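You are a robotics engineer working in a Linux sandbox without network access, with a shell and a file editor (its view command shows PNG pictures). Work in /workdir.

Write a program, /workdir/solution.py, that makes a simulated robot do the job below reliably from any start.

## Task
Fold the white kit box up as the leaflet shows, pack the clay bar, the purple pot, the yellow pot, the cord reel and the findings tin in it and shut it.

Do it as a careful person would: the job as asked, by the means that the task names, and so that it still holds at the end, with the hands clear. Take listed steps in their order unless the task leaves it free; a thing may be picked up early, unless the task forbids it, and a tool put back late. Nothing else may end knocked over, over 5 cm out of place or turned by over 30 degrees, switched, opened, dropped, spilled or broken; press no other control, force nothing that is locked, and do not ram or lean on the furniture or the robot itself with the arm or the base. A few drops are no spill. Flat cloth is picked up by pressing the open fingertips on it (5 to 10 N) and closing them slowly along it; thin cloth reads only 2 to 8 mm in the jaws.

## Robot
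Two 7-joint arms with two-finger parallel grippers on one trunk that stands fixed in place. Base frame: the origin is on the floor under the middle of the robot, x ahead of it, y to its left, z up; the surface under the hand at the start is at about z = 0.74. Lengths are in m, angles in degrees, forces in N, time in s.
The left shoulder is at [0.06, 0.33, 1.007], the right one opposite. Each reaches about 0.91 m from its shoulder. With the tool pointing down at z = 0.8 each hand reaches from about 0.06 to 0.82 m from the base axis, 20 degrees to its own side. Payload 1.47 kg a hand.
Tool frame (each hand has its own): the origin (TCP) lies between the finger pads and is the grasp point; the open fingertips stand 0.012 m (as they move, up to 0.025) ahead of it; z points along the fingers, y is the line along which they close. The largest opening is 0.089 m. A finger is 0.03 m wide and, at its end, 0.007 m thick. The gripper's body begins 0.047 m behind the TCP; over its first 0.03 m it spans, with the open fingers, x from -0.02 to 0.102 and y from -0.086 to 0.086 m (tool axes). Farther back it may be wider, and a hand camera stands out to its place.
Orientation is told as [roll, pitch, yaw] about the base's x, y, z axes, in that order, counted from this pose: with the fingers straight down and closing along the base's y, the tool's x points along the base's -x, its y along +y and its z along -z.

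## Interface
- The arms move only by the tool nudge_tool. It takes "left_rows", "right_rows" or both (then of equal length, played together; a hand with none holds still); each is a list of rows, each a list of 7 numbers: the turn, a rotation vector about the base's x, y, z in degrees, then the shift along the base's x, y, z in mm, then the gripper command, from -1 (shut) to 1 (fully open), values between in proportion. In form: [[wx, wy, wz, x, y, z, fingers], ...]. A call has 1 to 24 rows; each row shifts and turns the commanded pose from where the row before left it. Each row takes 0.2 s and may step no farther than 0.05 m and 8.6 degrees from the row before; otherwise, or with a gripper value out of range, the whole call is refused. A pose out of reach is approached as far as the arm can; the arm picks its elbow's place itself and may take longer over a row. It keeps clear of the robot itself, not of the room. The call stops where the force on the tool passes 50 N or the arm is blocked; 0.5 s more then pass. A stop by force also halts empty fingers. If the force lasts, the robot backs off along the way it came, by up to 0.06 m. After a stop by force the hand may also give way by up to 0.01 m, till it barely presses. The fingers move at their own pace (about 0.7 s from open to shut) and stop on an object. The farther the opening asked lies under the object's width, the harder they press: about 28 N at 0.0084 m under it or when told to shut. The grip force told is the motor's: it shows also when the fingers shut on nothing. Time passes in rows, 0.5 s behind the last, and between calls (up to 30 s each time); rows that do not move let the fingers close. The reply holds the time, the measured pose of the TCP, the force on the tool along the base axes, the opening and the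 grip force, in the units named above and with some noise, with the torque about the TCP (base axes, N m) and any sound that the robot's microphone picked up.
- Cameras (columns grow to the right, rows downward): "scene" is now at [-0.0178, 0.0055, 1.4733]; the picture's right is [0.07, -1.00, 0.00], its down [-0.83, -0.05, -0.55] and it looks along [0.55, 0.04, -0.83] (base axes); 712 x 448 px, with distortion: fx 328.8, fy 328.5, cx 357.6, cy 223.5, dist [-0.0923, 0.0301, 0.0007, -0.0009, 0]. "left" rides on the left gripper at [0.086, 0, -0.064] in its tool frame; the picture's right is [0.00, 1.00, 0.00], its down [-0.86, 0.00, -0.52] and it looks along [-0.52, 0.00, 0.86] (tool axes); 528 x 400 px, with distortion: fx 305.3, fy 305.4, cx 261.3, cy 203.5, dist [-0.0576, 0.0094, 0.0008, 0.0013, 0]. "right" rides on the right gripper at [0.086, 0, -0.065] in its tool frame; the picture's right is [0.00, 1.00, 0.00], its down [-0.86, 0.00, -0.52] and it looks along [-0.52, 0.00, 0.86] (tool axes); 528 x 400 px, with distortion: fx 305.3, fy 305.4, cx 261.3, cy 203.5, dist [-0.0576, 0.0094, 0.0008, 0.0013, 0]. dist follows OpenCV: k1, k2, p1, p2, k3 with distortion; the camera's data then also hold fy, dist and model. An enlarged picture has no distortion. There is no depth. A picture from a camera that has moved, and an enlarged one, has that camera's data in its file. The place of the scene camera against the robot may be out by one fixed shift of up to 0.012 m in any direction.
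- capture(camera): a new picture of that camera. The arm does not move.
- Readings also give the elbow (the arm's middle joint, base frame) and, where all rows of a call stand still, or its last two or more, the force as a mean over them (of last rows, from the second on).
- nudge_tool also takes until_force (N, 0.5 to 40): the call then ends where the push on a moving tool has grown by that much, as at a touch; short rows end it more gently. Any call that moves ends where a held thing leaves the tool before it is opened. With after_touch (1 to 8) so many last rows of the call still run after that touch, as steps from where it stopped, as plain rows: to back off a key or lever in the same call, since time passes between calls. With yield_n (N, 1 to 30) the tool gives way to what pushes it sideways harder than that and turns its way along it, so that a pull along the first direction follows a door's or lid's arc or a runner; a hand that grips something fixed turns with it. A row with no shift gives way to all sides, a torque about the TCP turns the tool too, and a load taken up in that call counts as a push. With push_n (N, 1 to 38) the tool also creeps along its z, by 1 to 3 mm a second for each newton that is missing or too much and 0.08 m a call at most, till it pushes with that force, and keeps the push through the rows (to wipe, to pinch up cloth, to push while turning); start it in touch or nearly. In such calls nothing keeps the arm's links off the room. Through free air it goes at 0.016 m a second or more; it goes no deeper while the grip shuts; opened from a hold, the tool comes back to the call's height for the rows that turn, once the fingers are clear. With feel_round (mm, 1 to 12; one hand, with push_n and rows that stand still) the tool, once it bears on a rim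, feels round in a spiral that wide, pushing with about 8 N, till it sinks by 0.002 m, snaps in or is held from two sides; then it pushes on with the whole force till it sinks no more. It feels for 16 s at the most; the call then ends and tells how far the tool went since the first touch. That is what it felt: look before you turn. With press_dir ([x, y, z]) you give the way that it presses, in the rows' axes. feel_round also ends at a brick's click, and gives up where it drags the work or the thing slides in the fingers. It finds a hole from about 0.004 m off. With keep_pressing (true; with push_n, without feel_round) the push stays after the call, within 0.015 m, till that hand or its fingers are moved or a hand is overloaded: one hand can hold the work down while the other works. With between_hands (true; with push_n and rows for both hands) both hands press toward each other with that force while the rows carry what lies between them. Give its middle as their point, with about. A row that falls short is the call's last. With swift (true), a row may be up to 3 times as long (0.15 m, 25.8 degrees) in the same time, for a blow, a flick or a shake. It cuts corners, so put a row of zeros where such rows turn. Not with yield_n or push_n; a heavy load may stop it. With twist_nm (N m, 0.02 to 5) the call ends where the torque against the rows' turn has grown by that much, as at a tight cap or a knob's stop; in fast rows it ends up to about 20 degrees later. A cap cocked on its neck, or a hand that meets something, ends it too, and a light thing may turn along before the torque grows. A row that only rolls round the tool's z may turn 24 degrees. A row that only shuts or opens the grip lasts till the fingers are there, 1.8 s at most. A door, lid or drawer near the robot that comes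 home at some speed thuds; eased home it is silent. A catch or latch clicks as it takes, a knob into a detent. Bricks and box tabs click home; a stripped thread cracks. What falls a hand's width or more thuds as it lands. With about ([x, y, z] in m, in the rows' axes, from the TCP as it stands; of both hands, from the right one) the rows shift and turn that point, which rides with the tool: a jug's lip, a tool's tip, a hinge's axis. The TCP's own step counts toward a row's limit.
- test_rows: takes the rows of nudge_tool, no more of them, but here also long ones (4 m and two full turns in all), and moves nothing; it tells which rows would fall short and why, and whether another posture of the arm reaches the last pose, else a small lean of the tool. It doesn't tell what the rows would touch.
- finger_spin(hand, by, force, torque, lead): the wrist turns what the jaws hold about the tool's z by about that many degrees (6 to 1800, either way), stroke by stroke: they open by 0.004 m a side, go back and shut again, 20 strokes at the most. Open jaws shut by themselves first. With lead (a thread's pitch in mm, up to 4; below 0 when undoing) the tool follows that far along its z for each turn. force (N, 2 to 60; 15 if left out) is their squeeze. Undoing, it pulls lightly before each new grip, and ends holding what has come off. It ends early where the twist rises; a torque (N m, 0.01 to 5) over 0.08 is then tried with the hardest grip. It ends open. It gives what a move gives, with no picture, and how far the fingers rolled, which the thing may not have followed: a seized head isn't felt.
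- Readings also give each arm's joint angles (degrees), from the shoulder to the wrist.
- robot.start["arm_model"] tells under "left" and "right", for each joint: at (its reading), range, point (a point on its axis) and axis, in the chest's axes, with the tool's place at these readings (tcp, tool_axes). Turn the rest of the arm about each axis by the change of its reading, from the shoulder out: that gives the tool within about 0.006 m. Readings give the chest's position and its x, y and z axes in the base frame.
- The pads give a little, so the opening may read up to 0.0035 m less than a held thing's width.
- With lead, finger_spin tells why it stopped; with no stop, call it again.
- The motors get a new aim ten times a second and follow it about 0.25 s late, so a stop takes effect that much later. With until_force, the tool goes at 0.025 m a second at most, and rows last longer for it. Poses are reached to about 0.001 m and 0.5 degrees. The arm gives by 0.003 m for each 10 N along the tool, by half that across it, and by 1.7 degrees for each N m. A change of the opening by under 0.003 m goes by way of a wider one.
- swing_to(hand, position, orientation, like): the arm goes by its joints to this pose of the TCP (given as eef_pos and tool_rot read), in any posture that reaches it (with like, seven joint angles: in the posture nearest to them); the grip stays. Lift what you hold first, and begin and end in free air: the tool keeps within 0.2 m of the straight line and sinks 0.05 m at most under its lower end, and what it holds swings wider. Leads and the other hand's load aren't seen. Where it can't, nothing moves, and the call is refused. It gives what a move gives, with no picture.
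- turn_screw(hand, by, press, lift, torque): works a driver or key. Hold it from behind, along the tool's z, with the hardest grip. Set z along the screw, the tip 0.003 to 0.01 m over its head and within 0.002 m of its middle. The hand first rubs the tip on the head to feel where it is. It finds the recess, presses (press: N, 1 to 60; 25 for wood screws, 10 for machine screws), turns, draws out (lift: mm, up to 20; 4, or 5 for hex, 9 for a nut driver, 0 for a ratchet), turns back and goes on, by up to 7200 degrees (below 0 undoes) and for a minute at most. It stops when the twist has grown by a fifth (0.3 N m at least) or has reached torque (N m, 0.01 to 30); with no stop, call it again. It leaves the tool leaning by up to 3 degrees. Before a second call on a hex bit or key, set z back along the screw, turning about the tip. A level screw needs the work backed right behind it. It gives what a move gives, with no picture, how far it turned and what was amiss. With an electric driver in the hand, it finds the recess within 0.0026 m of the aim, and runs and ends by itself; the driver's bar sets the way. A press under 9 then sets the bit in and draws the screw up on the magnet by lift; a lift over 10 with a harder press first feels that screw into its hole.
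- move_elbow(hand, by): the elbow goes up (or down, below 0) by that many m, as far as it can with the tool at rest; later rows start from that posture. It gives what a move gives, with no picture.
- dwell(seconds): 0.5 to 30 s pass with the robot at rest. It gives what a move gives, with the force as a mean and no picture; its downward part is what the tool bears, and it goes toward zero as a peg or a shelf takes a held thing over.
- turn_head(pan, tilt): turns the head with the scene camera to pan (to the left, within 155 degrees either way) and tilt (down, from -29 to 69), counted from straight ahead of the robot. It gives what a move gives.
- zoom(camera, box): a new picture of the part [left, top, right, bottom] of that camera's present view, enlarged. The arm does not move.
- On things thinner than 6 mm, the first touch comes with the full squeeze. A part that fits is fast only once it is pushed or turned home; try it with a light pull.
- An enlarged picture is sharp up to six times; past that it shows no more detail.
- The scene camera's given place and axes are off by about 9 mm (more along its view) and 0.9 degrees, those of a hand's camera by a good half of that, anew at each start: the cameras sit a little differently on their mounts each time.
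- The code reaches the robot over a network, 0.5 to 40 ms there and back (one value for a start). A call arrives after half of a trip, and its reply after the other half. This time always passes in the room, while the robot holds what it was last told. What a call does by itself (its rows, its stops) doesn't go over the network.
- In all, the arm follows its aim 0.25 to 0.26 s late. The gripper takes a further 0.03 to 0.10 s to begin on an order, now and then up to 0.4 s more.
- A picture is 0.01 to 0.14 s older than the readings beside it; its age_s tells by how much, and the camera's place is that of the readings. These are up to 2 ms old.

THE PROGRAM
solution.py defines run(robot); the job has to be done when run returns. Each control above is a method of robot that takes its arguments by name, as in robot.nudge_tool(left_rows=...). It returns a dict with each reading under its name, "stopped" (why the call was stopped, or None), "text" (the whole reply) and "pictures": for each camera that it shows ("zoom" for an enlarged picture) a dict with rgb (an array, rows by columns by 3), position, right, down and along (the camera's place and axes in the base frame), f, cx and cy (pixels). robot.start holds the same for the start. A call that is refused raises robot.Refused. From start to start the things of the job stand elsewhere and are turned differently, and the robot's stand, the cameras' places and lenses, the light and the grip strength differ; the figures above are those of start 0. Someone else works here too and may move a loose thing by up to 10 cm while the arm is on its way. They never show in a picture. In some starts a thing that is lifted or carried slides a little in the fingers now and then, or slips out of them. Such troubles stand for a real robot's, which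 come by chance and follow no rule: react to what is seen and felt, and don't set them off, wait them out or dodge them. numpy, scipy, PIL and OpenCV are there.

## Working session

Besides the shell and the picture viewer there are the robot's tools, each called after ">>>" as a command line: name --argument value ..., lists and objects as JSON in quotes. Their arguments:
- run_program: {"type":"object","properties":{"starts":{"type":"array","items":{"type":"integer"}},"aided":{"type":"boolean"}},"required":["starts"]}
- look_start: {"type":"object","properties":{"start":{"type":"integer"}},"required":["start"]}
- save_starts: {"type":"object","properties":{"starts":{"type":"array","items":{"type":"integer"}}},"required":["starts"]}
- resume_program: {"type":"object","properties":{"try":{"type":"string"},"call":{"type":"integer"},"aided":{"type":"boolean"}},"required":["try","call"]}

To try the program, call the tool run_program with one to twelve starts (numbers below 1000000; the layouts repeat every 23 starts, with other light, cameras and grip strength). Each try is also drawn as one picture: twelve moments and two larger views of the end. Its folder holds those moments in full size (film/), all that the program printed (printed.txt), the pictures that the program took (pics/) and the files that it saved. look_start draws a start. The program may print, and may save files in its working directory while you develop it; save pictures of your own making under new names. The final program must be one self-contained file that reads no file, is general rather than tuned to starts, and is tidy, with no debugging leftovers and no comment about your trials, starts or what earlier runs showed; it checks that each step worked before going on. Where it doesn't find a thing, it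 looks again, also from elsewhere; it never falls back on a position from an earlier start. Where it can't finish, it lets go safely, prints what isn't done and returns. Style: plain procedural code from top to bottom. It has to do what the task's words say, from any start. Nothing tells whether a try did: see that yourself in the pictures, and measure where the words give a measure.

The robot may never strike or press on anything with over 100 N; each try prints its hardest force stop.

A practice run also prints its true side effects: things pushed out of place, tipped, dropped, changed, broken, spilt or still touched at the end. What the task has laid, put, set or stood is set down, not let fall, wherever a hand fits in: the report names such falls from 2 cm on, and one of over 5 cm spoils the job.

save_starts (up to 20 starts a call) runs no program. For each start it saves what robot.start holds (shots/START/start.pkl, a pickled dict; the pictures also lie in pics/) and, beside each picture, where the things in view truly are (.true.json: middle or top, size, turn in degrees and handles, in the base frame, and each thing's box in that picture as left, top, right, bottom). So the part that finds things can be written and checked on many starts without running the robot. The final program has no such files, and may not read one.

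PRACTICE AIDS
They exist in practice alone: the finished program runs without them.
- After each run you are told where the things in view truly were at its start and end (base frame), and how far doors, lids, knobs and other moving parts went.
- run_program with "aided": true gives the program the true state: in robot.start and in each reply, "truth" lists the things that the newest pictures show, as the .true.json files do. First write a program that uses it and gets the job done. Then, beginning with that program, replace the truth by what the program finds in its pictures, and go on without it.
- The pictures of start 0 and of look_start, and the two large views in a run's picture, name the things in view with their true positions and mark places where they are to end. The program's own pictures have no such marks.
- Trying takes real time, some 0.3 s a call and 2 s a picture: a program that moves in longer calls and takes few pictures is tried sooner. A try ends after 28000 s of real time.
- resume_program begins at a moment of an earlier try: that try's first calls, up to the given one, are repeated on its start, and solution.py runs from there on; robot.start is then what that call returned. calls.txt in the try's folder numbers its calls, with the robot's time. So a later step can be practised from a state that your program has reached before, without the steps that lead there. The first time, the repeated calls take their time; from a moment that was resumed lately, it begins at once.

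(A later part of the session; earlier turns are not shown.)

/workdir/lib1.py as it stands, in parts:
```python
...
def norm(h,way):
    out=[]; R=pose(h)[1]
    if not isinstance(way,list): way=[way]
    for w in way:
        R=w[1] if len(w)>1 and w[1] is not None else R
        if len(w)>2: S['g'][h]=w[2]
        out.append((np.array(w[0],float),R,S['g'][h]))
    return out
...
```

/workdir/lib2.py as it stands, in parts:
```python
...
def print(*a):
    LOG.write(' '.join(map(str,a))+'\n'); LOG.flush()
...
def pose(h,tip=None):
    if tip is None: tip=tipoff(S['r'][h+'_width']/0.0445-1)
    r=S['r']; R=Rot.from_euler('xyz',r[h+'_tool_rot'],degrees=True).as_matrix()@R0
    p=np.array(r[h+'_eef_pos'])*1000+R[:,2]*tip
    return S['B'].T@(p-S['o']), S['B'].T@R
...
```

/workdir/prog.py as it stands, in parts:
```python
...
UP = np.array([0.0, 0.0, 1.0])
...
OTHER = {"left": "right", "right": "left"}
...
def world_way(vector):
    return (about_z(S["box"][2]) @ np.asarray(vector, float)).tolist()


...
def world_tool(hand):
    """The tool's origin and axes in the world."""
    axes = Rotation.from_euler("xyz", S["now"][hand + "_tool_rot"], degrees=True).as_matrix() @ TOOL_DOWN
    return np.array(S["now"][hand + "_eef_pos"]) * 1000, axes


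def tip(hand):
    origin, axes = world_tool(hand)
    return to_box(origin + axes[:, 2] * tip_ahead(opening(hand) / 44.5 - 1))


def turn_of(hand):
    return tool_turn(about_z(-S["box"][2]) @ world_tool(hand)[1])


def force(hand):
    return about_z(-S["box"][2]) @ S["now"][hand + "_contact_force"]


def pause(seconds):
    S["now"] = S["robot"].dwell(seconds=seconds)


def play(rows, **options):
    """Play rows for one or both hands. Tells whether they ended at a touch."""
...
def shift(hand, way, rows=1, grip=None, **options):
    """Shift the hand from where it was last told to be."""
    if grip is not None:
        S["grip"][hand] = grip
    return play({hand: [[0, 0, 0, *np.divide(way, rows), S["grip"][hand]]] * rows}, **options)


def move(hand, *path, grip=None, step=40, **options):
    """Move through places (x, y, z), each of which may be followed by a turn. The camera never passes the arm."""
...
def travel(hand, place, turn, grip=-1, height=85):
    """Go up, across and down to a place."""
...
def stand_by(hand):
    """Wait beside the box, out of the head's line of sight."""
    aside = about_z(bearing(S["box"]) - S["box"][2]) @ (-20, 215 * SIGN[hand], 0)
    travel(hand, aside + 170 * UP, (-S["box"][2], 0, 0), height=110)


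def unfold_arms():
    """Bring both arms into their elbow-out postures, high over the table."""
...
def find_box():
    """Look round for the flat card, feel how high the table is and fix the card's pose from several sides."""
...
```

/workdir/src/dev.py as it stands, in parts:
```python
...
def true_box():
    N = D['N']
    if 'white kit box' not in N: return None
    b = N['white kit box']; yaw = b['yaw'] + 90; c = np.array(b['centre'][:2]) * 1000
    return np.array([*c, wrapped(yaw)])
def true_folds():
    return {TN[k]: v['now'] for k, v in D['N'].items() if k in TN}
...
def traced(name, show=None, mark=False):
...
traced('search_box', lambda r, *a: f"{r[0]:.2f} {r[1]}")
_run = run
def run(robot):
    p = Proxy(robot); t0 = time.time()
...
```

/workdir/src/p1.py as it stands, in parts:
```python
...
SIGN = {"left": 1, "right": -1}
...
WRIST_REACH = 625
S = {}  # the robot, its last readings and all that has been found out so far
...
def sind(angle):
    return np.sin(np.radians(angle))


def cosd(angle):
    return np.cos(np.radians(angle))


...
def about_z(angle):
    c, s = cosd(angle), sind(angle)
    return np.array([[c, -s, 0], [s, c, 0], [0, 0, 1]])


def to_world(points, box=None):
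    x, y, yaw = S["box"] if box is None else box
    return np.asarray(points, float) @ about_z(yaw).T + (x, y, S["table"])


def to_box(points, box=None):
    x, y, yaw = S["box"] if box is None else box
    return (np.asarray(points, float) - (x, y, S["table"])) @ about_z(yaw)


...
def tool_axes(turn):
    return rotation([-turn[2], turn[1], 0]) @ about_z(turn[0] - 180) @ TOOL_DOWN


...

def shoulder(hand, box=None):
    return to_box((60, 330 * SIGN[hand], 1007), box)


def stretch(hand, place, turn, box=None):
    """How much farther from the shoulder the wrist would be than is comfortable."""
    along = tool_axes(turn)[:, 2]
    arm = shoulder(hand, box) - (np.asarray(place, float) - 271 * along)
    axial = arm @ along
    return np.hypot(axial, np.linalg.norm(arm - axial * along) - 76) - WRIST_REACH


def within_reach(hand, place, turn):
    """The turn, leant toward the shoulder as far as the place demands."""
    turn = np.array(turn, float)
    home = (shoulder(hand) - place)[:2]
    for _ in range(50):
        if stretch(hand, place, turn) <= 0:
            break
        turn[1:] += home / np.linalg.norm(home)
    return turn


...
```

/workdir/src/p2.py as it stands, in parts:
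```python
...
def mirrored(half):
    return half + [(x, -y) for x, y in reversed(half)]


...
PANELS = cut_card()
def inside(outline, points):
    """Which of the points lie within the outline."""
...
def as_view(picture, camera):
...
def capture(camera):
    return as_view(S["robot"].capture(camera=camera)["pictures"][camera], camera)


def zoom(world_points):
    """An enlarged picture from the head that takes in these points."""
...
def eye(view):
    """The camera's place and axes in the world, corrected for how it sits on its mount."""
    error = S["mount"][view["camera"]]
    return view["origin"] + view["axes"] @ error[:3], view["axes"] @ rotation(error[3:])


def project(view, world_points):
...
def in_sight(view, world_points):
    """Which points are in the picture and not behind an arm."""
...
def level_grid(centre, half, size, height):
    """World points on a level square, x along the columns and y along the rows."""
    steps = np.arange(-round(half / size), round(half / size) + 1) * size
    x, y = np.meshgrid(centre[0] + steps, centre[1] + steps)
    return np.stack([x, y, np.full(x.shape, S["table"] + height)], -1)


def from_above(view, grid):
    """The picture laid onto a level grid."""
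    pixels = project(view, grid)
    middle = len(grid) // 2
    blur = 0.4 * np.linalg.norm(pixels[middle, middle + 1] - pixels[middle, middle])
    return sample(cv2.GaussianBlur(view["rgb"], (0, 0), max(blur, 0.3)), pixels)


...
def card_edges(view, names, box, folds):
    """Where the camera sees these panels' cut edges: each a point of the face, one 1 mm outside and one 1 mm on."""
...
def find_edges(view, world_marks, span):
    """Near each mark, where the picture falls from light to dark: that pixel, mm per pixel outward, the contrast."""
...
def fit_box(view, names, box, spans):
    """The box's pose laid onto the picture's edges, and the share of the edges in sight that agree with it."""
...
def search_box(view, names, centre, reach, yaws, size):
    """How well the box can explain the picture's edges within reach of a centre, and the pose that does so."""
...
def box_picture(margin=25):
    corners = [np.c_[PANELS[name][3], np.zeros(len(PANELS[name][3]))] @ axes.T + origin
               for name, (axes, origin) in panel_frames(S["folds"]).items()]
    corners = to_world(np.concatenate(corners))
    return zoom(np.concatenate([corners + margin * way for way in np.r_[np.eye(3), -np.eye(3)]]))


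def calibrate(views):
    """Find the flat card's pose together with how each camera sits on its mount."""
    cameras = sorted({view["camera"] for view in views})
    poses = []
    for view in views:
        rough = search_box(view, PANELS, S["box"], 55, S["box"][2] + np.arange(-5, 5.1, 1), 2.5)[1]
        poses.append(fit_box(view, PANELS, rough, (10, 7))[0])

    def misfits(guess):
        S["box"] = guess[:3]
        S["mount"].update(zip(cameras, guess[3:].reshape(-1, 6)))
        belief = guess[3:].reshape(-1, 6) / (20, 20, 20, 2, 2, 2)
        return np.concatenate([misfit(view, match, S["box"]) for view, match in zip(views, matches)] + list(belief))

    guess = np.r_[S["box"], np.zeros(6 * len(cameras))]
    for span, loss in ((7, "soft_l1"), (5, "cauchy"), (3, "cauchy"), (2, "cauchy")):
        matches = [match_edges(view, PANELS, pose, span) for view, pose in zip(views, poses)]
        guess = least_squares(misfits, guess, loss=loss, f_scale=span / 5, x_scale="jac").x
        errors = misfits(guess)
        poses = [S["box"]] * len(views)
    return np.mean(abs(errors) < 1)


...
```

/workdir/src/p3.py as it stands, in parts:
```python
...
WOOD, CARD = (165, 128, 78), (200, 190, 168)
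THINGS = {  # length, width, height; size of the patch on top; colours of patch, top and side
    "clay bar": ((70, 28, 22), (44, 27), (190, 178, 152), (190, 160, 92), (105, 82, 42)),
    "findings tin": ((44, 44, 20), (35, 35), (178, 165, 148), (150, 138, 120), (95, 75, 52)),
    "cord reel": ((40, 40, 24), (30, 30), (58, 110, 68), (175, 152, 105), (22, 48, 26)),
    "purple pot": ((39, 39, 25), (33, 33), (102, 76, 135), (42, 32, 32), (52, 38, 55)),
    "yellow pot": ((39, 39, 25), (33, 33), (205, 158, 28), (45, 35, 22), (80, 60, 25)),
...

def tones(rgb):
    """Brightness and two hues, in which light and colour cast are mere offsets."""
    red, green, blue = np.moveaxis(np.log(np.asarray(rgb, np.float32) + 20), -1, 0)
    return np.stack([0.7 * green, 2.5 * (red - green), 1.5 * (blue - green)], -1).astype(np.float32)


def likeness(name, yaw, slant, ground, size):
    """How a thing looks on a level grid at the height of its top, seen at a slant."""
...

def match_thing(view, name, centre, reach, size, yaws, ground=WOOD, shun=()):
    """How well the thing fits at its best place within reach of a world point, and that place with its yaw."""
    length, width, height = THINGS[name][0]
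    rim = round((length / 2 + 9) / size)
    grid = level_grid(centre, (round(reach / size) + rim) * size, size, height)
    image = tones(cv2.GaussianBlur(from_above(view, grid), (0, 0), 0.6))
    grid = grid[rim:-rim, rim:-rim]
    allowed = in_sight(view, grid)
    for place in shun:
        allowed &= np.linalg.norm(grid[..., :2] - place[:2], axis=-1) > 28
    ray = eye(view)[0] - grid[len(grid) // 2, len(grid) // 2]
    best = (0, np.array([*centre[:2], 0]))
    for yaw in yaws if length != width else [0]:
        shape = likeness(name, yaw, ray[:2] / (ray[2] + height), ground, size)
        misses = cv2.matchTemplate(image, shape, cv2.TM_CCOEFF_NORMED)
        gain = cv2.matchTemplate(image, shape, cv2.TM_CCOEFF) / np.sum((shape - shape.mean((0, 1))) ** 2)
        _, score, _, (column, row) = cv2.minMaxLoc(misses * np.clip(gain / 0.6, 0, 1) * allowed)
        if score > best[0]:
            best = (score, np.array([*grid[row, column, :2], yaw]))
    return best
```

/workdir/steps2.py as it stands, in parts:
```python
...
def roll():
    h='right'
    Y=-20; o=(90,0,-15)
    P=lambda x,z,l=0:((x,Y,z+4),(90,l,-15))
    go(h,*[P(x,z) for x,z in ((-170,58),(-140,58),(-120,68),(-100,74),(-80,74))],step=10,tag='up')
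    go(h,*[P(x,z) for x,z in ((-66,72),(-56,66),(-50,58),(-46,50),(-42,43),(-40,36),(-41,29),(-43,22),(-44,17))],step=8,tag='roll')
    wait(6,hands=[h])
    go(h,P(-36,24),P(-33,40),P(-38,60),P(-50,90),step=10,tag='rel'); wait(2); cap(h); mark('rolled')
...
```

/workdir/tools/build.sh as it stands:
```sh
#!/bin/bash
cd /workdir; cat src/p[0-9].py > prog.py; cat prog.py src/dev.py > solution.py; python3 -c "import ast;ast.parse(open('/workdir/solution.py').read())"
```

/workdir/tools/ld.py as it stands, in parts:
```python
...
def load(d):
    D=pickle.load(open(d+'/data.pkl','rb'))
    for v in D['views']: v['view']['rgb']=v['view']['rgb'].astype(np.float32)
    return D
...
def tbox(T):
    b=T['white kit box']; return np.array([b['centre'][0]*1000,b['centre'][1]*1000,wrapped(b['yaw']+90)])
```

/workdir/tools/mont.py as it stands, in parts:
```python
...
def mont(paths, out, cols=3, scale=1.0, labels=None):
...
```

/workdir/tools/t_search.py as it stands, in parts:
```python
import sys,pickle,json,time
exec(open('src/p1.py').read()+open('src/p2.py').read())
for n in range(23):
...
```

```bash
cd /workdir; python3 - <<'EOF'
s=open('src/p3.py').read()
s=s[:s.index('def match_thing')]+'''def thing_scores(view, name, centre, reach, size, ground):
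    """Over a level grid round a world point: how well the thing fits at each place, and at which yaw."""
    length, width, height = THINGS[name][0]
    rim = round((length / 2 + 9) / size)
    grid = level_grid(centre, (round(reach / size) + rim) * size, size, height)
    image = tones(cv2.GaussianBlur(from_above(view, grid), (0, 0), 0.6))
    window = (2 * rim + 1,) * 2
    spread = np.sum(cv2.blur(image ** 2, window) - cv2.blur(image, window) ** 2, -1)[rim:-rim, rim:-rim]
    grid = grid[rim:-rim, rim:-rim]
    ray = eye(view)[0] - grid[len(grid) // 2, len(grid) // 2]
    yaws = np.arange(0, 180, 4 * size) if length != width else np.zeros(1)
    scores = []
    for yaw in yaws:
        shape = likeness(name, yaw, ray[:2] / (ray[2] + height), ground, size)
        shape -= shape.mean((0, 1))
        strength = np.sum(np.mean(shape ** 2, (0, 1)))
        overlap = cv2.matchTemplate(image, shape, cv2.TM_CCORR) / np.prod(window)
        scores.append(overlap / np.sqrt(strength * np.maximum(spread, 0.4 * strength)))
    return grid, np.max(scores, 0) * in_sight(view, grid), yaws[np.argmax(scores, 0)]


def spot(view, name, centre, reach, size, ground=WOOD):
    """The thing's best place and yaw in the world within reach of a point, and how well it fits there."""
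    grid, scores, yaws = thing_scores(view, name, centre, reach, size, ground)
    if name in LOOKALIKE:
        rival = thing_scores(view, LOOKALIKE[name], centre, reach, size, ground)[1].astype(np.float32)
        scores *= scores > cv2.dilate(rival, np.ones((round(50 / size) | 1,) * 2))
    best = np.unravel_index(np.argmax(scores), scores.shape)
    return np.array([*grid[best][:2], yaws[best]]), scores[best]


def see_thing(name, centre, reach):
    """Look closely for a thing on the table near a world point. Tells whether it is there."""
    view = zoom(level_grid(centre, reach + 45, reach + 45, 12).reshape(-1, 3))
    place, score = spot(view, name, centre, reach, 2)
    if score > 0.6:
        S["things"][name] = spot(view, name, place, 4, 0.8)[0]
    return score > 0.6


def find_thing(name):
    """Look for a thing where it last was, then all over the table."""
    if name in S["things"] and see_thing(name, S["things"][name], 60):
        return True
    S["things"].pop(name, None)
    place, score = spot(capture("scene"), name, S["box"][:2] + (130, -80), 460, 3)
    return score > 0.45 and see_thing(name, place, 30)


def chart_table(view):
    """Map how far each place lies from the table's edge and from whatever stands on it besides the job's things."""
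    grid = level_grid(S["box"][:2] + (60, -40), 560, 4, 0)
    tone = tones(from_above(view, grid))
    local, seen = to_box(grid), in_sight(view, grid)
    card = np.any([inside(panel[3], local) for panel in PANELS.values()], 0)
    from_card = cv2.distanceTransform(np.uint8(~card), cv2.DIST_L2, 5) * 4
    round_card = tone[(from_card > 12) & (from_card < 60) & seen]
    wood = np.median(round_card[round_card[:, 0] > np.median(round_card[:, 0])], 0)
    white = np.median(tone[card & seen], 0)
    woody = (tone[..., 1:] - white[1:]) @ (wood - white)[1:] / np.sum((wood - white)[1:] ** 2)
    bare = seen & (woody > 0.55) & (tone[..., 0] > wood[0] - 0.45) | (from_card < 8)
    parts = cv2.connectedComponents(cv2.morphologyEx(np.uint8(bare), cv2.MORPH_OPEN, np.ones((3, 3))))[1]
    top = np.zeros(bare.shape, np.uint8)
    cv2.fillConvexPoly(top, cv2.convexHull(cv2.findNonZero(np.uint8(parts == np.median(parts[card])))), 1)
    ledge = 4 * (cv2.distanceTransform(top, cv2.DIST_L2, 5) - cv2.distanceTransform(1 - top, cv2.DIST_L2, 5))
    clutter = seen & ~bare & ((ledge > 20) | (ledge > -80) & (tone[..., 0] > wood[0] - 0.2) & (woody < 0.4))
    for place in S["things"].values():
        clutter &= np.linalg.norm(grid[..., :2] - place[:2], axis=-1) > 65
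    clutter = cv2.morphologyEx(np.uint8(clutter), cv2.MORPH_OPEN, np.ones((4, 4)))
    S["chart"] = {"corner": grid[0, 0, :2], "ledge": ledge, "room": 4 * cv2.distanceTransform(1 - clutter, cv2.DIST_L2, 5)}


def charted(kind, world_points):
    chart = S["chart"][kind]
    cells = np.clip(np.round((world_points[..., :2] - S["chart"]["corner"]) / 4).astype(int), 0, len(chart) - 1)
    return chart[cells[..., 1], cells[..., 0]]


def gap_to(name, world_points):
    """How far the points are from a thing's outline."""
    (length, width, _), (x, y, yaw) = THINGS[name][0], S["things"][name]
    local = abs((world_points[..., :2] - (x, y)) @ about_z(yaw)[:2, :2])
    if length == width:
        return np.linalg.norm(local, axis=-1) - length / 2
    return np.linalg.norm(np.maximum(local - (length / 2, width / 2), 0), axis=-1)


def survey():
    for name in THINGS:
        find_thing(name)
    chart_table(capture("scene"))
'''
s=s.replace('''

def tones''','''LOOKALIKE = {"clay bar": "findings tin", "findings tin": "clay bar"}


def tones''',1)
open('src/p3.py','w').write(s)

s=open('src/p2.py').read()
s=s.replace('''def calibrate(views):''','''def family(name):
    """A panel and all that hang on it."""
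    return [name] + [member for child in PANELS if PANELS[child][0] == name for member in family(child)]


def measure_fold(view, name, angles, names):
    """The angle of a panel's crease at which the named panels' edges fit the picture best."""
    def fit(angle):
        marks = to_world(card_edges(view, names, S["box"], {**S["folds"], name: angle}))
        if len(marks) < 3:
            return 0
        pixels, out, contrast = find_edges(view, marks, 2.5)
        error = np.sum((project(view, marks[:, 0]) - pixels) * out, 1)
        return np.sum(np.clip(contrast, 0, 0.25) * np.exp(-0.5 * error ** 2)) / (len(marks) + 10)

    rough = max(angles, key=fit)
    S["folds"][name] = max(rough + np.arange(-2, 2.1, 0.5), key=fit)


def look():
    """Find the box again by its steady panels, near where it was or else farther off. Gives the picture."""
    view = box_picture()
    box, share = fit_box(view, S["steady"], S["box"], (7, 4, 2))
    if share < 0.6:
        view = box_picture(130)
        rough = search_box(view, S["steady"], S["box"], 130, S["box"][2] + np.arange(-45, 46, 3), 4)[1]
        rough = search_box(view, S["steady"], rough, 10, rough[2] + np.arange(-3, 3.1, 1), 2)[1]
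        box, share = max((box, share), fit_box(view, S["steady"], rough, (5, 3, 2)), key=lambda fit: fit[1])
    if share < 0.4:
        raise RuntimeError("the box was lost from sight")
    S["box"] = box
    return view


def calibrate(views):''')
open('src/p2.py','w').write(s)
EOF
cat > src/p4.py <<'EOF'


# ---------------------------------------------------------------- placing the box

def ring(outline, spacing=20):
    corners = np.array(outline, float)
    return np.concatenate([np.linspace(a, b, int(np.linalg.norm(b - a) / spacing) + 1, endpoint=False)
                           for a, b in zip(corners, np.roll(corners, -1, 0))])


# For each stage: the card's outline, where fingertips come down beside it, what has to lie on the table,
# and the farthest places that the hands go to, each with the hands that may do it.
STAGES = {
    "tray": {
        "outline": ring(mirrored([(-182, 84), (-133, 86), (-133, 137), (129, 137), (132, 88), (176, 126), (247, 126),
                                  (268, 82), (308, 69)])),
        "fingers": mirrored([(-205, 0), (-190, 0), (-120, 132), (-8, 156), (8, 156), (120, 132)]),
        "resting": mirrored([(-165, 50), (-90, 100), (90, 100)]),
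        "needs": [[("left", (50, 15, 3), (0, 15, 0))], [("left", (74, 0, 55), (0, 0, 0))],
                  [("left", (120, 78, 11), (0, 0, 15))], [("right", (120, -78, 11), (0, 0, -15))],
                  [("right", (0, -60, 3), (0, 0, 0))], [("right", (-40, -20, 40), (90, 0, -15))]]},
    "lid": {
        "outline": ring(mirrored([(-79, 91), (126, 90), (176, 126), (247, 126), (268, 82), (308, 69)])),
        "fingers": mirrored([(-110, 0), (200, 144), (220, 144), (325, 30)]),
        "resting": mirrored([(-62, 72), (62, 72), (205, 50)]),
        "needs": [[("left", (325, 25, 50), (-90, 0, 10)), ("right", (325, -25, 50), (90, 0, -10))],
                  [("left", (205, 40, 3), (0, 0, 0))], [("right", (205, -40, 3), (0, 0, 0))],
                  [("right", (210, -82, 70), (0, 15, 0))], [("right", (260, 0, 90), (90, 0, -10))]]},
}


def laid_at(points, boxes):
    """Points of the box's frame in the world, for each of several poses."""
    x, y = np.array(points, float).T
    c, s = cosd(boxes[:, 2:]), sind(boxes[:, 2:])
    return np.stack([boxes[:, :1] + c * x - s * y, boxes[:, 1:2] + s * x + c * y], -1)


def swept(stage, boxes):
    """The outline on its way to each of the poses."""
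    return np.concatenate([laid_at(stage["outline"], S["box"] + (boxes - S["box"]) * part)
                           for part in (0.25, 0.5, 0.75, 1)], 1)


def crowding(name, stage, boxes):
    """How deep a thing would reach into the room that the box and the fingers need at each pose."""
    return np.maximum(np.max(6 - gap_to(name, swept(stage, boxes)), 1),
                      np.max(21 - gap_to(name, laid_at(stage["fingers"], boxes)), 1)).clip(0)


def best_pose(stage):
    """Where the box should lie: on the table, within both hands' reach, clear of all else and not far off."""
    x, y, yaw = S["box"]
    boxes = np.stack(np.meshgrid(x + np.arange(-260, 61, 10), y + np.arange(-200, 101, 10),
                                 yaw + np.arange(-60, 61, 4), indexing="ij"), -1).reshape(-1, 3)
    cost = 0.04 * np.linalg.norm((boxes - S["box"]) * (1, 1, 2), axis=1) + 3 * np.any(boxes != S["box"], 1)
    cost += 1.5 * (-boxes[:, 2]).clip(0) + 0.8 * (boxes[:, 2] - 22).clip(0)
    cost += 3 * np.max(14 - charted("ledge", laid_at(stage["resting"], boxes)), 1).clip(0)
    shoulders = {hand: np.stack([*laid_at([(0, 0)], boxes)[:, 0].T, 0 * cost], -1) for hand in SIGN}
    for ways in stage["needs"]:
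        cost += np.min([stretch(*way, box=boxes) for way in ways], 0).clip(0)
    good = np.argsort(cost)[:3000]
    boxes, cost = boxes[good], cost[good]
    cost += 10 * np.max(15 - charted("room", swept(stage, boxes)), 1).clip(0)
    cost += 3 * np.max(45 - charted("room", laid_at(stage["fingers"], boxes)), 1).clip(0)
    for name in S["things"]:
        depth = crowding(name, stage, boxes)
        cost += np.minimum(3 * depth, 25 + 0.2 * depth)
    return boxes[np.argmin(cost)]
EOF
python3 - <<'EOF'
s=open('/workdir/src/p4.py').read()
s=s.replace('''    shoulders = {hand: np.stack([*laid_at([(0, 0)], boxes)[:, 0].T, 0 * cost], -1) for hand in SIGN}
''','').replace("stretch(*way, box=boxes)","stretch(*way, boxes)")
open('/workdir/src/p4.py','w').write(s)
s=open('/workdir/src/p1.py').read()
a=s.index('def shoulder');b=s.index('def within_reach')
s=s[:a]+'''def shoulder(hand, box=None):
    """The hand's shoulder in the frame of the box, or of each of several poses of it."""
    x, y, yaw = np.transpose(S["box"] if box is None else box)
    x, y = 60 - x, 330 * SIGN[hand] - y
    return np.stack([x * cosd(yaw) + y * sind(yaw), y * cosd(yaw) - x * sind(yaw), 0 * x + 1007 - S["table"]], -1)


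def stretch(hand, place, turn, box=None):
    """How much farther from the shoulder the wrist would be than is comfortable."""
    along = tool_axes(turn)[:, 2]
    arm = shoulder(hand, box) - (np.asarray(place, float) - 271 * along)
    return np.hypot(arm @ along, np.linalg.norm(np.cross(arm, along), axis=-1) - 76) - WRIST_REACH


'''+s[b:]
open('/workdir/src/p1.py','w').write(s)
EOF
tools/build.sh; cat > tools/t_plan.py <<'EOF'
exec(open('/workdir/tools/ld.py').read())
def draw(v,tag):
    g=level_grid((560,S['chart']['corner'][1]+560),480,2.5,0)
    im=np.clip(from_above(v,g),0,255).astype(np.uint8)[:,:,::-1].copy()
    im[abs(charted('ledge',g))<5]=(0,255,0); im[charted('room',g)<1]//=3
    px=lambda p:((p-g[0,0,:2])/2.5).astype(np.int32)
    b0=S['box'].copy(); s=f"{tag} {b0} "
    for st,col in (('tray',(255,0,0)),('lid',(0,0,255))):
        t=time.time(); b=best_pose(STAGES[st])
        cv2.polylines(im,[px(laid_at(STAGES[st]['outline'],b[None])[0])],True,col,1)
        stv=max(min(float(stretch(*w,b)) for w in ways) for ways in STAGES[st]['needs'])
        s+=f"-> {b.round().astype(int)} s{stv:.0f} l{charted('ledge',laid_at(STAGES[st]['resting'],b[None])).min():.0f} "+' '.join(f"{n[:4]}{crowding(n,STAGES[st],b[None])[0]:.0f}" for n in S['things'] if crowding(n,STAGES[st],b[None])[0]>0)+' '
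        S['box']=b
    for n,p in S['things'].items(): cv2.circle(im,px(p[:2]).tolist(),8,(255,255,0),1)
    print(s); return np.ascontiguousarray(im.transpose(1,0,2)[::-1,::-1])
if __name__=='__main__':
  ims=[]
  for n in range(23):
    st=pickle.load(open(f'shots/{n}/start.pkl','rb')); T={}
    for cam in ('left','right','scene'):
        T.update({t['name']:t for t in json.load(open(f'shots/{n}/pics/000_{cam}.true.json'))['things']})
    S.update(now=st,table=740,box=tbox(T),mount={c:np.zeros(6) for c in ('scene','left','right')},folds={k:0 for k in PANELS})
    v=as_view(st['pictures']['scene'],'scene')
    b=search_box(v,PANELS,S['box'],50,S['box'][2]+np.arange(-4,4.1,1),2.5)[1]
    v['origin']=v['origin']-np.r_[(b-S['box'])[:2],0]
    S['things']={k:np.array([*np.array(T[k]['centre'][:2])*1000,T[k]['yaw']]) for k in THINGS}
    chart_table(v); ims.append(draw(v,n))
  mont(ims,'view/a.png',6,0.85)
EOF
python3 tools/t_plan.py
```

```text
0 [538.  68.  -6.] -> [538  68   2] s-46 l44  -> [398  48   2] s-1 l88  
1 [452.  22.  -3.] -> [452  22   1] s-110 l40  -> [402  12   5] s-3 l84  
2 [459.  30.  33.] -> [449   0  25] s-89 l36 find1 cord1 yell2 -> [379  80   1] s-7 l72  
3 [494.  12.   4.] -> [504  12  12] s-68 l88  -> [404  22   4] s-1 l92  
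4 [555. 126.  45.] -> [445  96  41] s-6 l14  -> [375  46   9] s-0 l11  
5 [504.  29.  25.] -> [504  29  25] s-27 l84  -> [404   9   5] s-2 l88  
6 [456.  35. -11.] -> [426  75   1] s-148 l12  -> [396  55   1] s-3 l84  
7 [479.  27.  10.] -> [479  27  18] s-69 l60  -> [399  17   6] s-1 l84  
8 [484.  59.   1.] -> [484  59   1] s-98 l57  -> [384  69   1] s-8 l68  
9 [583.  93.  65.] -> [463  23  25] s-67 l14  -> [393 -17  13] s-2 l17  
10 [495.  39.  24.] -> [495  39  24] s-33 l68  -> [405  19   4] s-1 l84  
11 [558. 170.  67.] -> [518  60  27] s4 l37 find2 cord19 yell2 -> [398  40   3] s-1 l14 cord15 yell15 
12 [521. 164.  45.] -> [481 144  21] s-3 l26  -> [361  84   5] s-6 l14 clay6 find33 
13 [514.  43.  36.] -> [424  13   0] s-128 l12  -> [404  23   4] s-0 l91  
14 [471.  44.   3.] -> [471  44   3] s-106 l52  -> [401  34   3] s-1 l73  
15 [562.  52. -25.] -> [562  52   3] s-27 l63  -> [402  32   3] s-1 l108  
16 [551.  12.   9.] -> [531  22   5] s-45 l58  -> [401  22   5] s-0 l41  
17 [608. 191.  64.] -> [488 161  16] s-3 l14  -> [398 121  -8] s-1 l20  
18 [546.  19.  63.] -> [466  19  31] s-51 l22  -> [406 -11   7] s-1 l26  
19 [568.  67. -12.] -> [568  67   0] s-23 l60  -> [398  57   0] s-4 l84  
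20 [512.  57.  13.] -> [512  57  13] s-41 l57  -> [402  47   1] s-1 l90  
21 [556. -33.  59.] -> [516  67  23] s-5 l17  -> [406  -3  11] s11 l14 clay6 
22 [ 534. -288.   10.] -> [ 464 -238   38] s-1 l16  -> [ 414 -238   22] s-1 l28  
```

View /workdir/view/a.png

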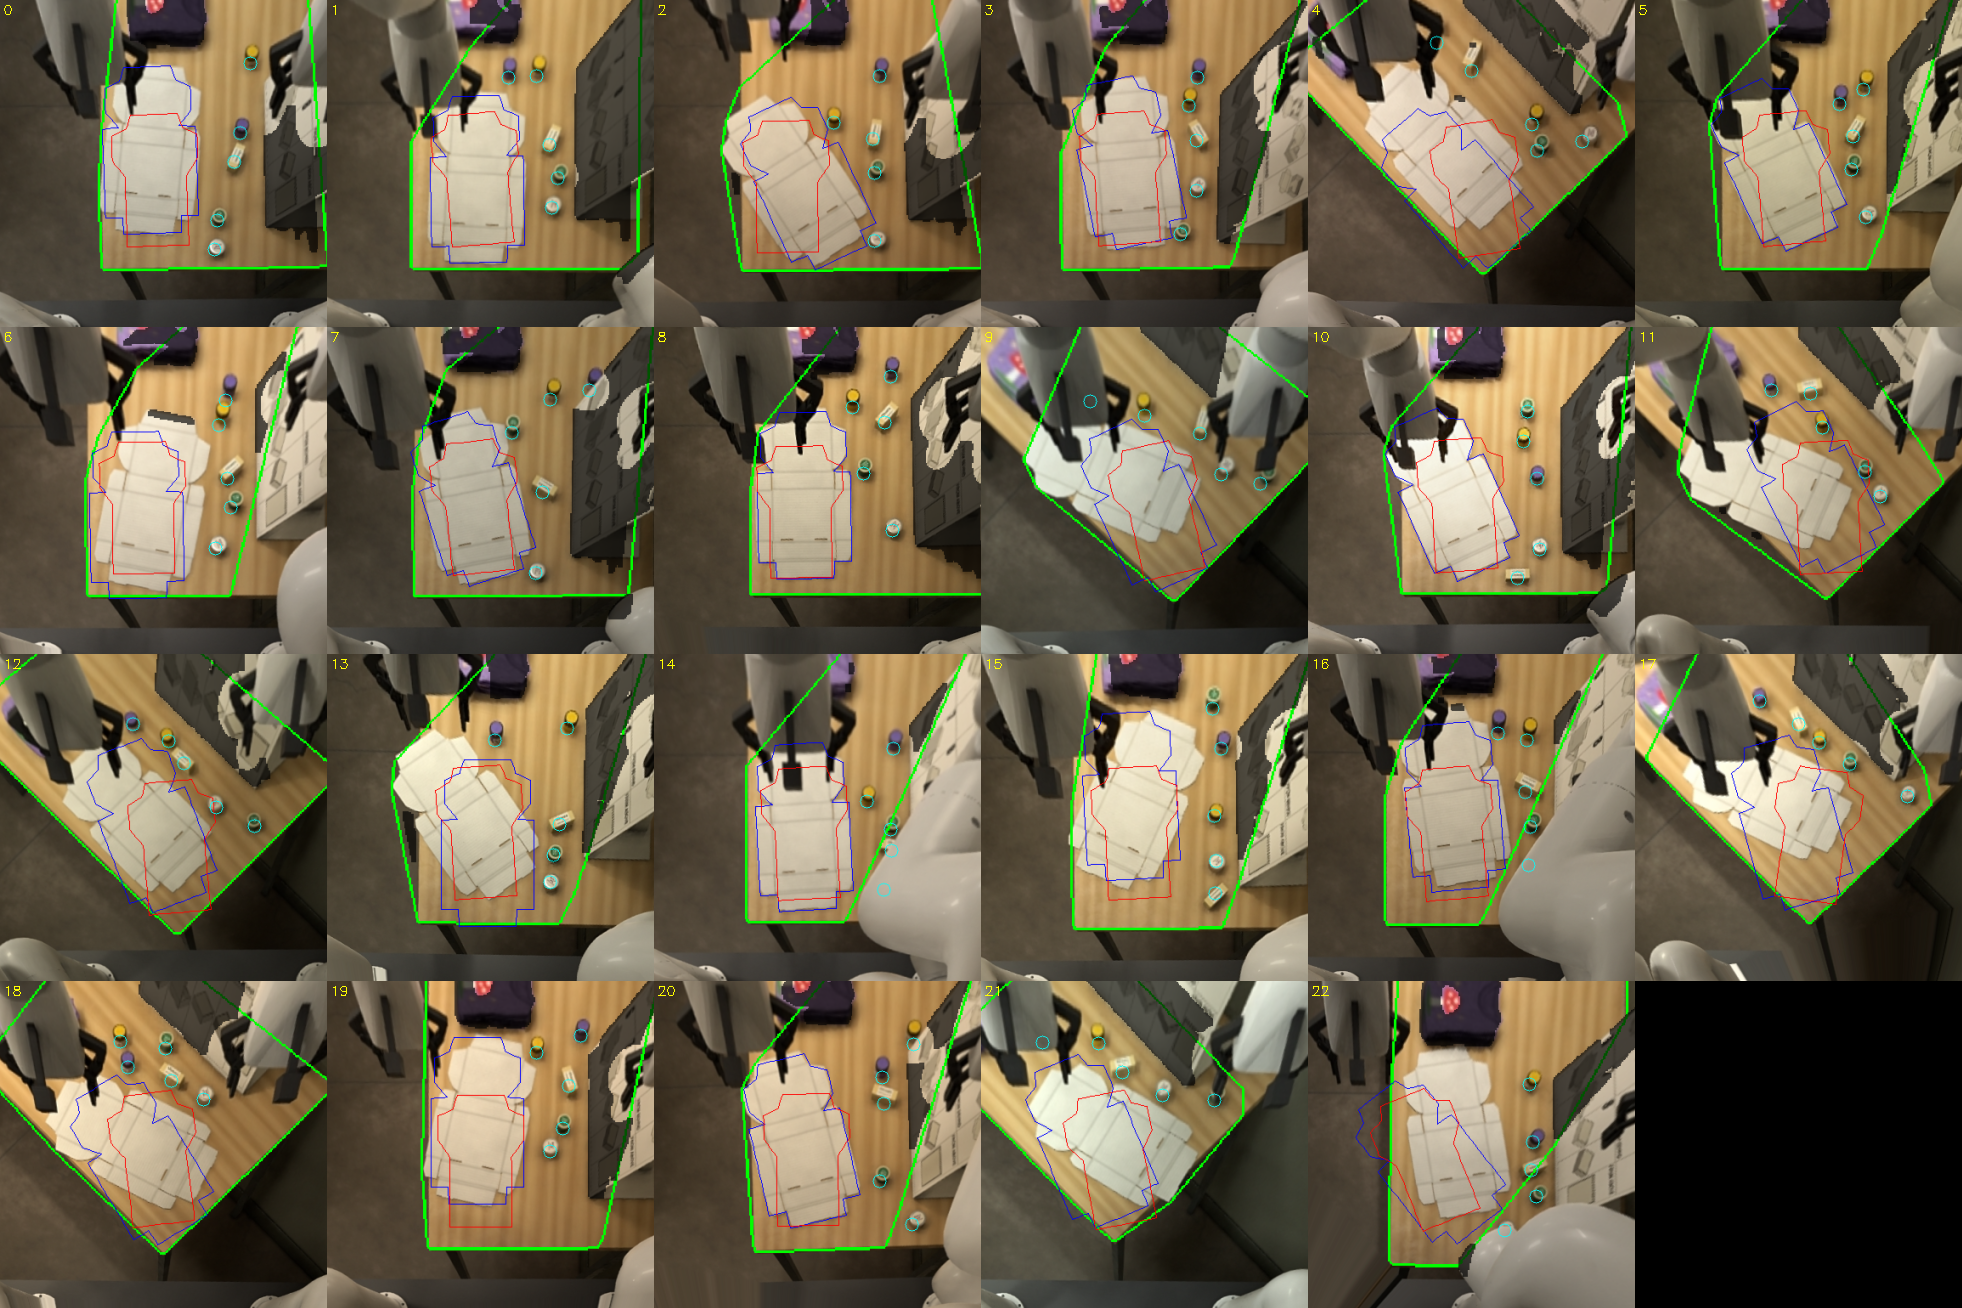

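```bash
cd /workdir; python3 - <<'EOF'
s=open('src/p3.py').read()
s=s.replace('''    bare = seen & (woody > 0.55) & (tone[..., 0] > wood[0] - 0.45) | (from_card < 8)
    parts = cv2.connectedComponents(cv2.morphologyEx(np.uint8(bare), cv2.MORPH_OPEN, np.ones((3, 3))))[1]
''','''    bare = np.uint8(seen & (woody > 0.55) & (tone[..., 0] > wood[0] - 0.45))
    bare = cv2.morphologyEx(bare, cv2.MORPH_OPEN, np.ones((2, 2))) > 0
    parts = cv2.connectedComponents(np.uint8(bare | (from_card < 12)))[1]
''').replace("np.uint8(parts == np.median(parts[card]))","np.uint8(bare & (parts == np.median(parts[card])))").replace("clutter = seen & ~bare & (","clutter = seen & ~bare & (from_card > 12) & (")
open('src/p3.py','w').write(s)
EOF
cat >> src/p4.py <<'EOF'


def slide_box(goal):
    """Press two fingertips on the box's floor and draw it to a pose."""
    hand = min(SIGN, key=lambda hand: stretch(hand, (0, 0, 3), (0, 0, 0)))
    stand_by(OTHER[hand])
    travel(hand, (0, 0, 75), (0, 0, 0), grip=0.5)
    look()
    move(hand, (0, 0, 70, 0, 0, 0), (0, 0, 14))
    touch_down(hand, 3)
    shift(hand, (0, 0, 0), 4, push_n=7, press_dir=-UP)
    azimuth = turn_of(hand)[0] + goal[2] - S["box"][2]
    move(hand, (*to_box(to_world(tip(hand), goal)), azimuth, 0, 0), step=12, push_n=7, press_dir=-UP)
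    S["box"] = np.array(goal)
    shift(hand, (0, 0, 75), 4)
    stand_by(hand)
    look()


def place_box(stage):
    goal = best_pose(STAGES[stage])
    for _ in range(3):
        if np.linalg.norm((goal - S["box"]) * (1, 1, 3)) < 9:
            return
        slide_box(goal)
    if np.linalg.norm((goal - S["box"]) * (1, 1, 3)) > 25:
        raise RuntimeError("the box did not slide into reach")
EOF
cat > src/p5.py <<'EOF'


# ---------------------------------------------------------------- folding the tray

def lowest_corner(hand):
    """How far a corner of the shut, leaning fingers lies under the middle of their tips."""
    return abs(world_tool(hand)[1][2, :2]) @ (15.5, 6.2)


def touch_down(hand, height):
    """Lower the hand until it touches what is expected at this height."""
    way = tip(hand)[2] - height + 5
    if not shift(hand, (0, 0, -way), int(way / 1.5), until_force=3):
        raise RuntimeError("the fingers found nothing under them")
    if tip(hand)[2] - lowest_corner(hand) > height + 5:
        raise RuntimeError("the fingers came down on something else")


def hold_down(hand, x, y, turn=(0, 0, 0), newtons=25):
    """Pin the card to the table with one hand, and keep pressing."""
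    travel(hand, (x, y, 16), turn)
    touch_down(hand, 3)
    touched = tip(hand)
    shift(hand, (0, 0, 0), 8, push_n=newtons, keep_pressing=True, press_dir=-UP)
    S["box"] = S["box"] + (*world_way(tip(hand) - touched)[:2], 0)


def pin(hand, x, y, turn=(0, 0, 0)):
    """Hold the card down and make sure that it lies where it is thought to."""
    hold_down(hand, x, y, turn)
    look()
    if np.linalg.norm(tip(hand)[:2] - (x, y)) > 12:
        raise RuntimeError("the box has moved")


def let_go(hand):
    shift(hand, (0, 0, 75), 4)
    stand_by(hand)


def check_fold(name, low, high, names=None):
    measure_fold(look(), name, range(0, 131, 3), names or [name])
    if not low <= S["folds"][name] <= high:
        raise RuntimeError(f"the {name} stands at {S['folds'][name]:.0f} degrees")


def lift_edge(hand, edge, out, turn, radius, newtons, angles=(28, 55)):
    """Press a fingertip against a flat panel's cut edge and carry it up along its arc, which starts the crease."""
    out = np.array([*out, 0.0])
    travel(hand, (*edge, 9) + 10 * out, turn)
    level = lowest_corner(hand) + 0.4
    if not shift(hand, (0, 0, level - 1.5 - tip(hand)[2]), 8, until_force=2):
        shift(hand, (0, 0, level + 0.2 - tip(hand)[2]))
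    if tip(hand)[2] > level + 1.8:
        raise RuntimeError("the fingers came down on something else")
    shift(hand, (0, 0, -1.2))
    shift(hand, (0, 0, 0), 8, push_n=newtons, press_dir=-out)
    shift(hand, (0, 0, 1.2))
    for start, end in zip((0, *angles), angles):
        arc = [radius * (out * cosd(a) + UP * sind(a)) for a in np.linspace(start, end, int((end - start) / 7) + 1)]
        middle = (start + end) / 2
        play({hand: [[0, 0, 0, *way, -1] for way in np.diff(arc, axis=0)]},
             push_n=newtons, press_dir=-out * cosd(middle) - UP * sind(middle))
        if np.linalg.norm(force(hand)) < 2.5:
            raise RuntimeError("the fingertip slipped off the card's edge")
    clear = tip(hand) + 15 * UP
    move(hand, clear, (*edge, clear[2]) + 18 * out)


def push_path(crease, out, radius, angles):
    """Where the fingertips are while they push a panel from outside through these angles."""
    out = np.array([*out, 0.0])
    path = []
    for a in angles:
        if a <= 90:
            aside, height = radius * cosd(a) + 14, max(3, radius * sind(a) - 20)
        else:
            aside = (radius - 13) * cosd(a) + 1.5 * sind(a) + np.interp(a, (130, 160), (12.5, 6))
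            height = (radius - 13) * sind(a) - 1.5 * cosd(a) - np.interp(a, (130, 160), (8, 0))
        path.append((*crease, 1.5) + aside * out + height * UP)
    return path


def push_over(hand, crease, out, turn, radius, angle, seconds):
    """Get under a started panel, push it over to an angle and hold it there until the crease has set."""
    path = push_path(crease, out, radius, (0, 30, 45, 60, 75, 90, *np.linspace(100, angle, int((angle - 82) / 11))))
    start = path[0] + np.r_[out, 0] * 4 + 1.5 * UP
    if np.linalg.norm(tip(hand) - start) > 60:
        travel(hand, start + 30 * UP, turn)
    move(hand, start, *path[1:], step=12)
    pause(seconds)
    move(hand, *path[-2:5:-2], path[5], path[4] + np.r_[out, 0] * 20 + 50 * UP, step=20)


def fold_side(hand):
    s, name = SIGN[hand], hand + " side"
    S["steady"] -= set(family(name))
    pin(OTHER[hand], 0, -60 * s)
    if S["folds"][name] < 20:
        lift_edge(hand, (0, 138.2 * s), (0, s), (0, 0, 0), 49.2, 14)
    push_over(hand, (0, 89 * s), (0, s), (0, 0, 0), 49.2, 127, 8)
    let_go(OTHER[hand])
    stand_by(hand)
    check_fold(name, 62, 100, family(name))


def fold_ears(hand):
    """Sweep both ears of one side inward, then stand that side up again."""
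    s = SIGN[hand]
    pin(OTHER[hand], 0, -60 * s)
    for end, ear in ((-1, hand + " front ear"), (1, hand + " back ear")):
        if S["folds"][ear] < 75:
            path = [(end * x, s * y, z) for x, y, z in (
                (120, 132, 10), (120, 95, 10), (120, 78, 11), (114, 64, 15), (102, 53, 21), (85, 48, 24), (68, 46, 24),
                (50, 52, 24), (40, 62, 24), (36, 72, 24), (42, 58, 24), (45, 70, 80))]
            travel(hand, path[0], (0, 0, 15 * s))
            move(hand, *path[1:10], step=10)
            pause(0.5)
            move(hand, *path[10:], step=20)
    travel(hand, (0, 140 * s, 15), (0, 0, 0))
    move(hand, (0, 115 * s, 20), (0, 102 * s, 24), step=10)
    pause(4)
    move(hand, (0, 135 * s, 24), (0, 140 * s, 80))
    let_go(OTHER[hand])
    stand_by(hand)
    view = look()
    measure_fold(view, hand + " side", range(40, 101, 3), [hand + " side"])
    for ear in (hand + " front ear", hand + " back ear"):
        measure_fold(view, ear, range(0, 131, 3), [ear])
    if min(S["folds"][hand + " front ear"], S["folds"][hand + " back ear"]) < 75:
        raise RuntimeError("an ear is not folded in")


def raise_front():
    """Start the creases of the rim and the inner wall, then push the front wall upright."""
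    S["steady"] -= set(family("front"))
    pin("left", 50, 15, (0, 15, 0))
    lift_edge("right", (-179.5, 0), (-1, 0), (90, 0, 0), 52, 8, (28, 55, 62))
    move("right", (-205, 0, 50, 0, -15, 0), (-205, 0, 6), (-190, 0, 6))
    move("right", (-175, 0, 15), *[(-85.9 - 95 * cosd(a), 0, 95 * sind(a) - 23.8) for a in (32, 42, 52)],
         *[(-92.6 - 77 * cosd(a), 0, 77 * sind(a) - 2.5) for a in (58, 70, 82, 92)], step=10)
    pause(4)
    move("right", (-130, 0, 72), (-175, 0, 55, 90, 0, 0))
    S["folds"].update(front=35, rim=17, inner=7)
    shift("left", (0, 0, 75), 4)


def lock_front():
    """Roll the front over the ears and press its tabs into their slots."""
    look()
    travel("left", (74, 0, 58), (0, 0, 0), grip=0.6, height=90)
    shift("left", (0, 0, -30), 15, until_force=9)
    shift("left", (0, 0, 0), 5, push_n=9, keep_pressing=True, press_dir=-UP)
    move("right", (-170, -20, 62, 90, 0, -15))
    move("right", *[(x, -20, z) for x, z in ((-140, 62), (-120, 72), (-100, 78), (-80, 78), (-66, 76), (-56, 70),
                                             (-50, 62), (-46, 54), (-42, 47), (-40, 40), (-41, 33), (-43, 26),
                                             (-44, 21))], step=8)
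    pause(6)
    shift("left", (0, 0, 45), 3)
    hold_down("left", 50, 15, (0, 15, 0), 35)
    shift("right", (0, 0, 14 - tip("right")[2]), 2)
    clicks = S["clicks"]
    for _ in range(14):
        shift("right", (-3, 0, 0.3), 2)
        if force("right")[0] > 19:
            break
    for _ in range(10):
        if S["clicks"] == clicks and force("right")[2] < 26:
            shift("right", (0, 0, -2), 2, push_n=28, press_dir=(-1, 0, 0))
    shift("right", (20, 0, 8), 3)
    shift("right", (0, 0, 70), 3)
    if S["clicks"] == clicks:
        raise RuntimeError("the front's tabs did not click home")
    S["folds"].update({"front": 90, "rim": 87, "inner": 93, "left side": 89, "right side": 89})
    look()
    travel("right", (-73, 0, 64), (90, 0, 0))
    touch_down("right", 53)
    shift("right", (0, 0, 0), 8, push_n=30, press_dir=-UP)
    let_go("right")
    let_go("left")
    look()
EOF
cat > src/p9.py <<'EOF'


def run(robot):
    S.update(robot=robot, now=robot.start, table=740.0, box=np.zeros(3), clicks=0, grip={"left": 1, "right": 1},
             folds=dict.fromkeys(PANELS, 0.0), steady=set(PANELS), things={},
             mount={camera: np.zeros(6) for camera in ("scene", "left", "right")})
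    unfold_arms()
    find_box()
    survey()
    place_box("tray")
    for hand in ("right", "left"):
        fold_side(hand)
    for hand in ("right", "left"):
        fold_ears(hand)
    raise_front()
    lock_front()
    place_box("lid")
EOF
python3 - <<'EOF'
s=open('/workdir/src/dev.py').read()
s=s.replace("_run = run\n",'''def thing_err(n):
    if n not in S['things'] or n not in D['T']: return f'{n}: -'
    t = D['T'][n]; e = S['things'][n] - (*np.array(t['centre'][:2]) * 1000, t['yaw']); e[2] = (e[2] + 90) % 180 - 90 if n == 'clay bar' else 0
    return f'{n} err{e}'
traced('fit_box', lambda r, *a: f"{r[1]:.2f} err{r[0] - true_box() if true_box() is not None else None}")
traced('measure_fold', lambda r, v, n, *a: f"{n} {S['folds'][n]:.0f} true {true_folds().get(n)}")
traced('spot', lambda r, v, n, *a: f"{n} {r[1]:.2f}")
traced('find_thing', lambda r, n: thing_err(n))
traced('best_pose', lambda r, *a: f"{S['box']} -> {r}")
for _n in ('survey place_box fold_side fold_ears raise_front lock_front crease_flap crease_wing raise_lid pack shut_lid').split(): traced(_n, mark=True)
_run = run
''')
open('/workdir/src/dev.py','w').write(s)
EOF
tools/build.sh
```

```text
(no output)
```

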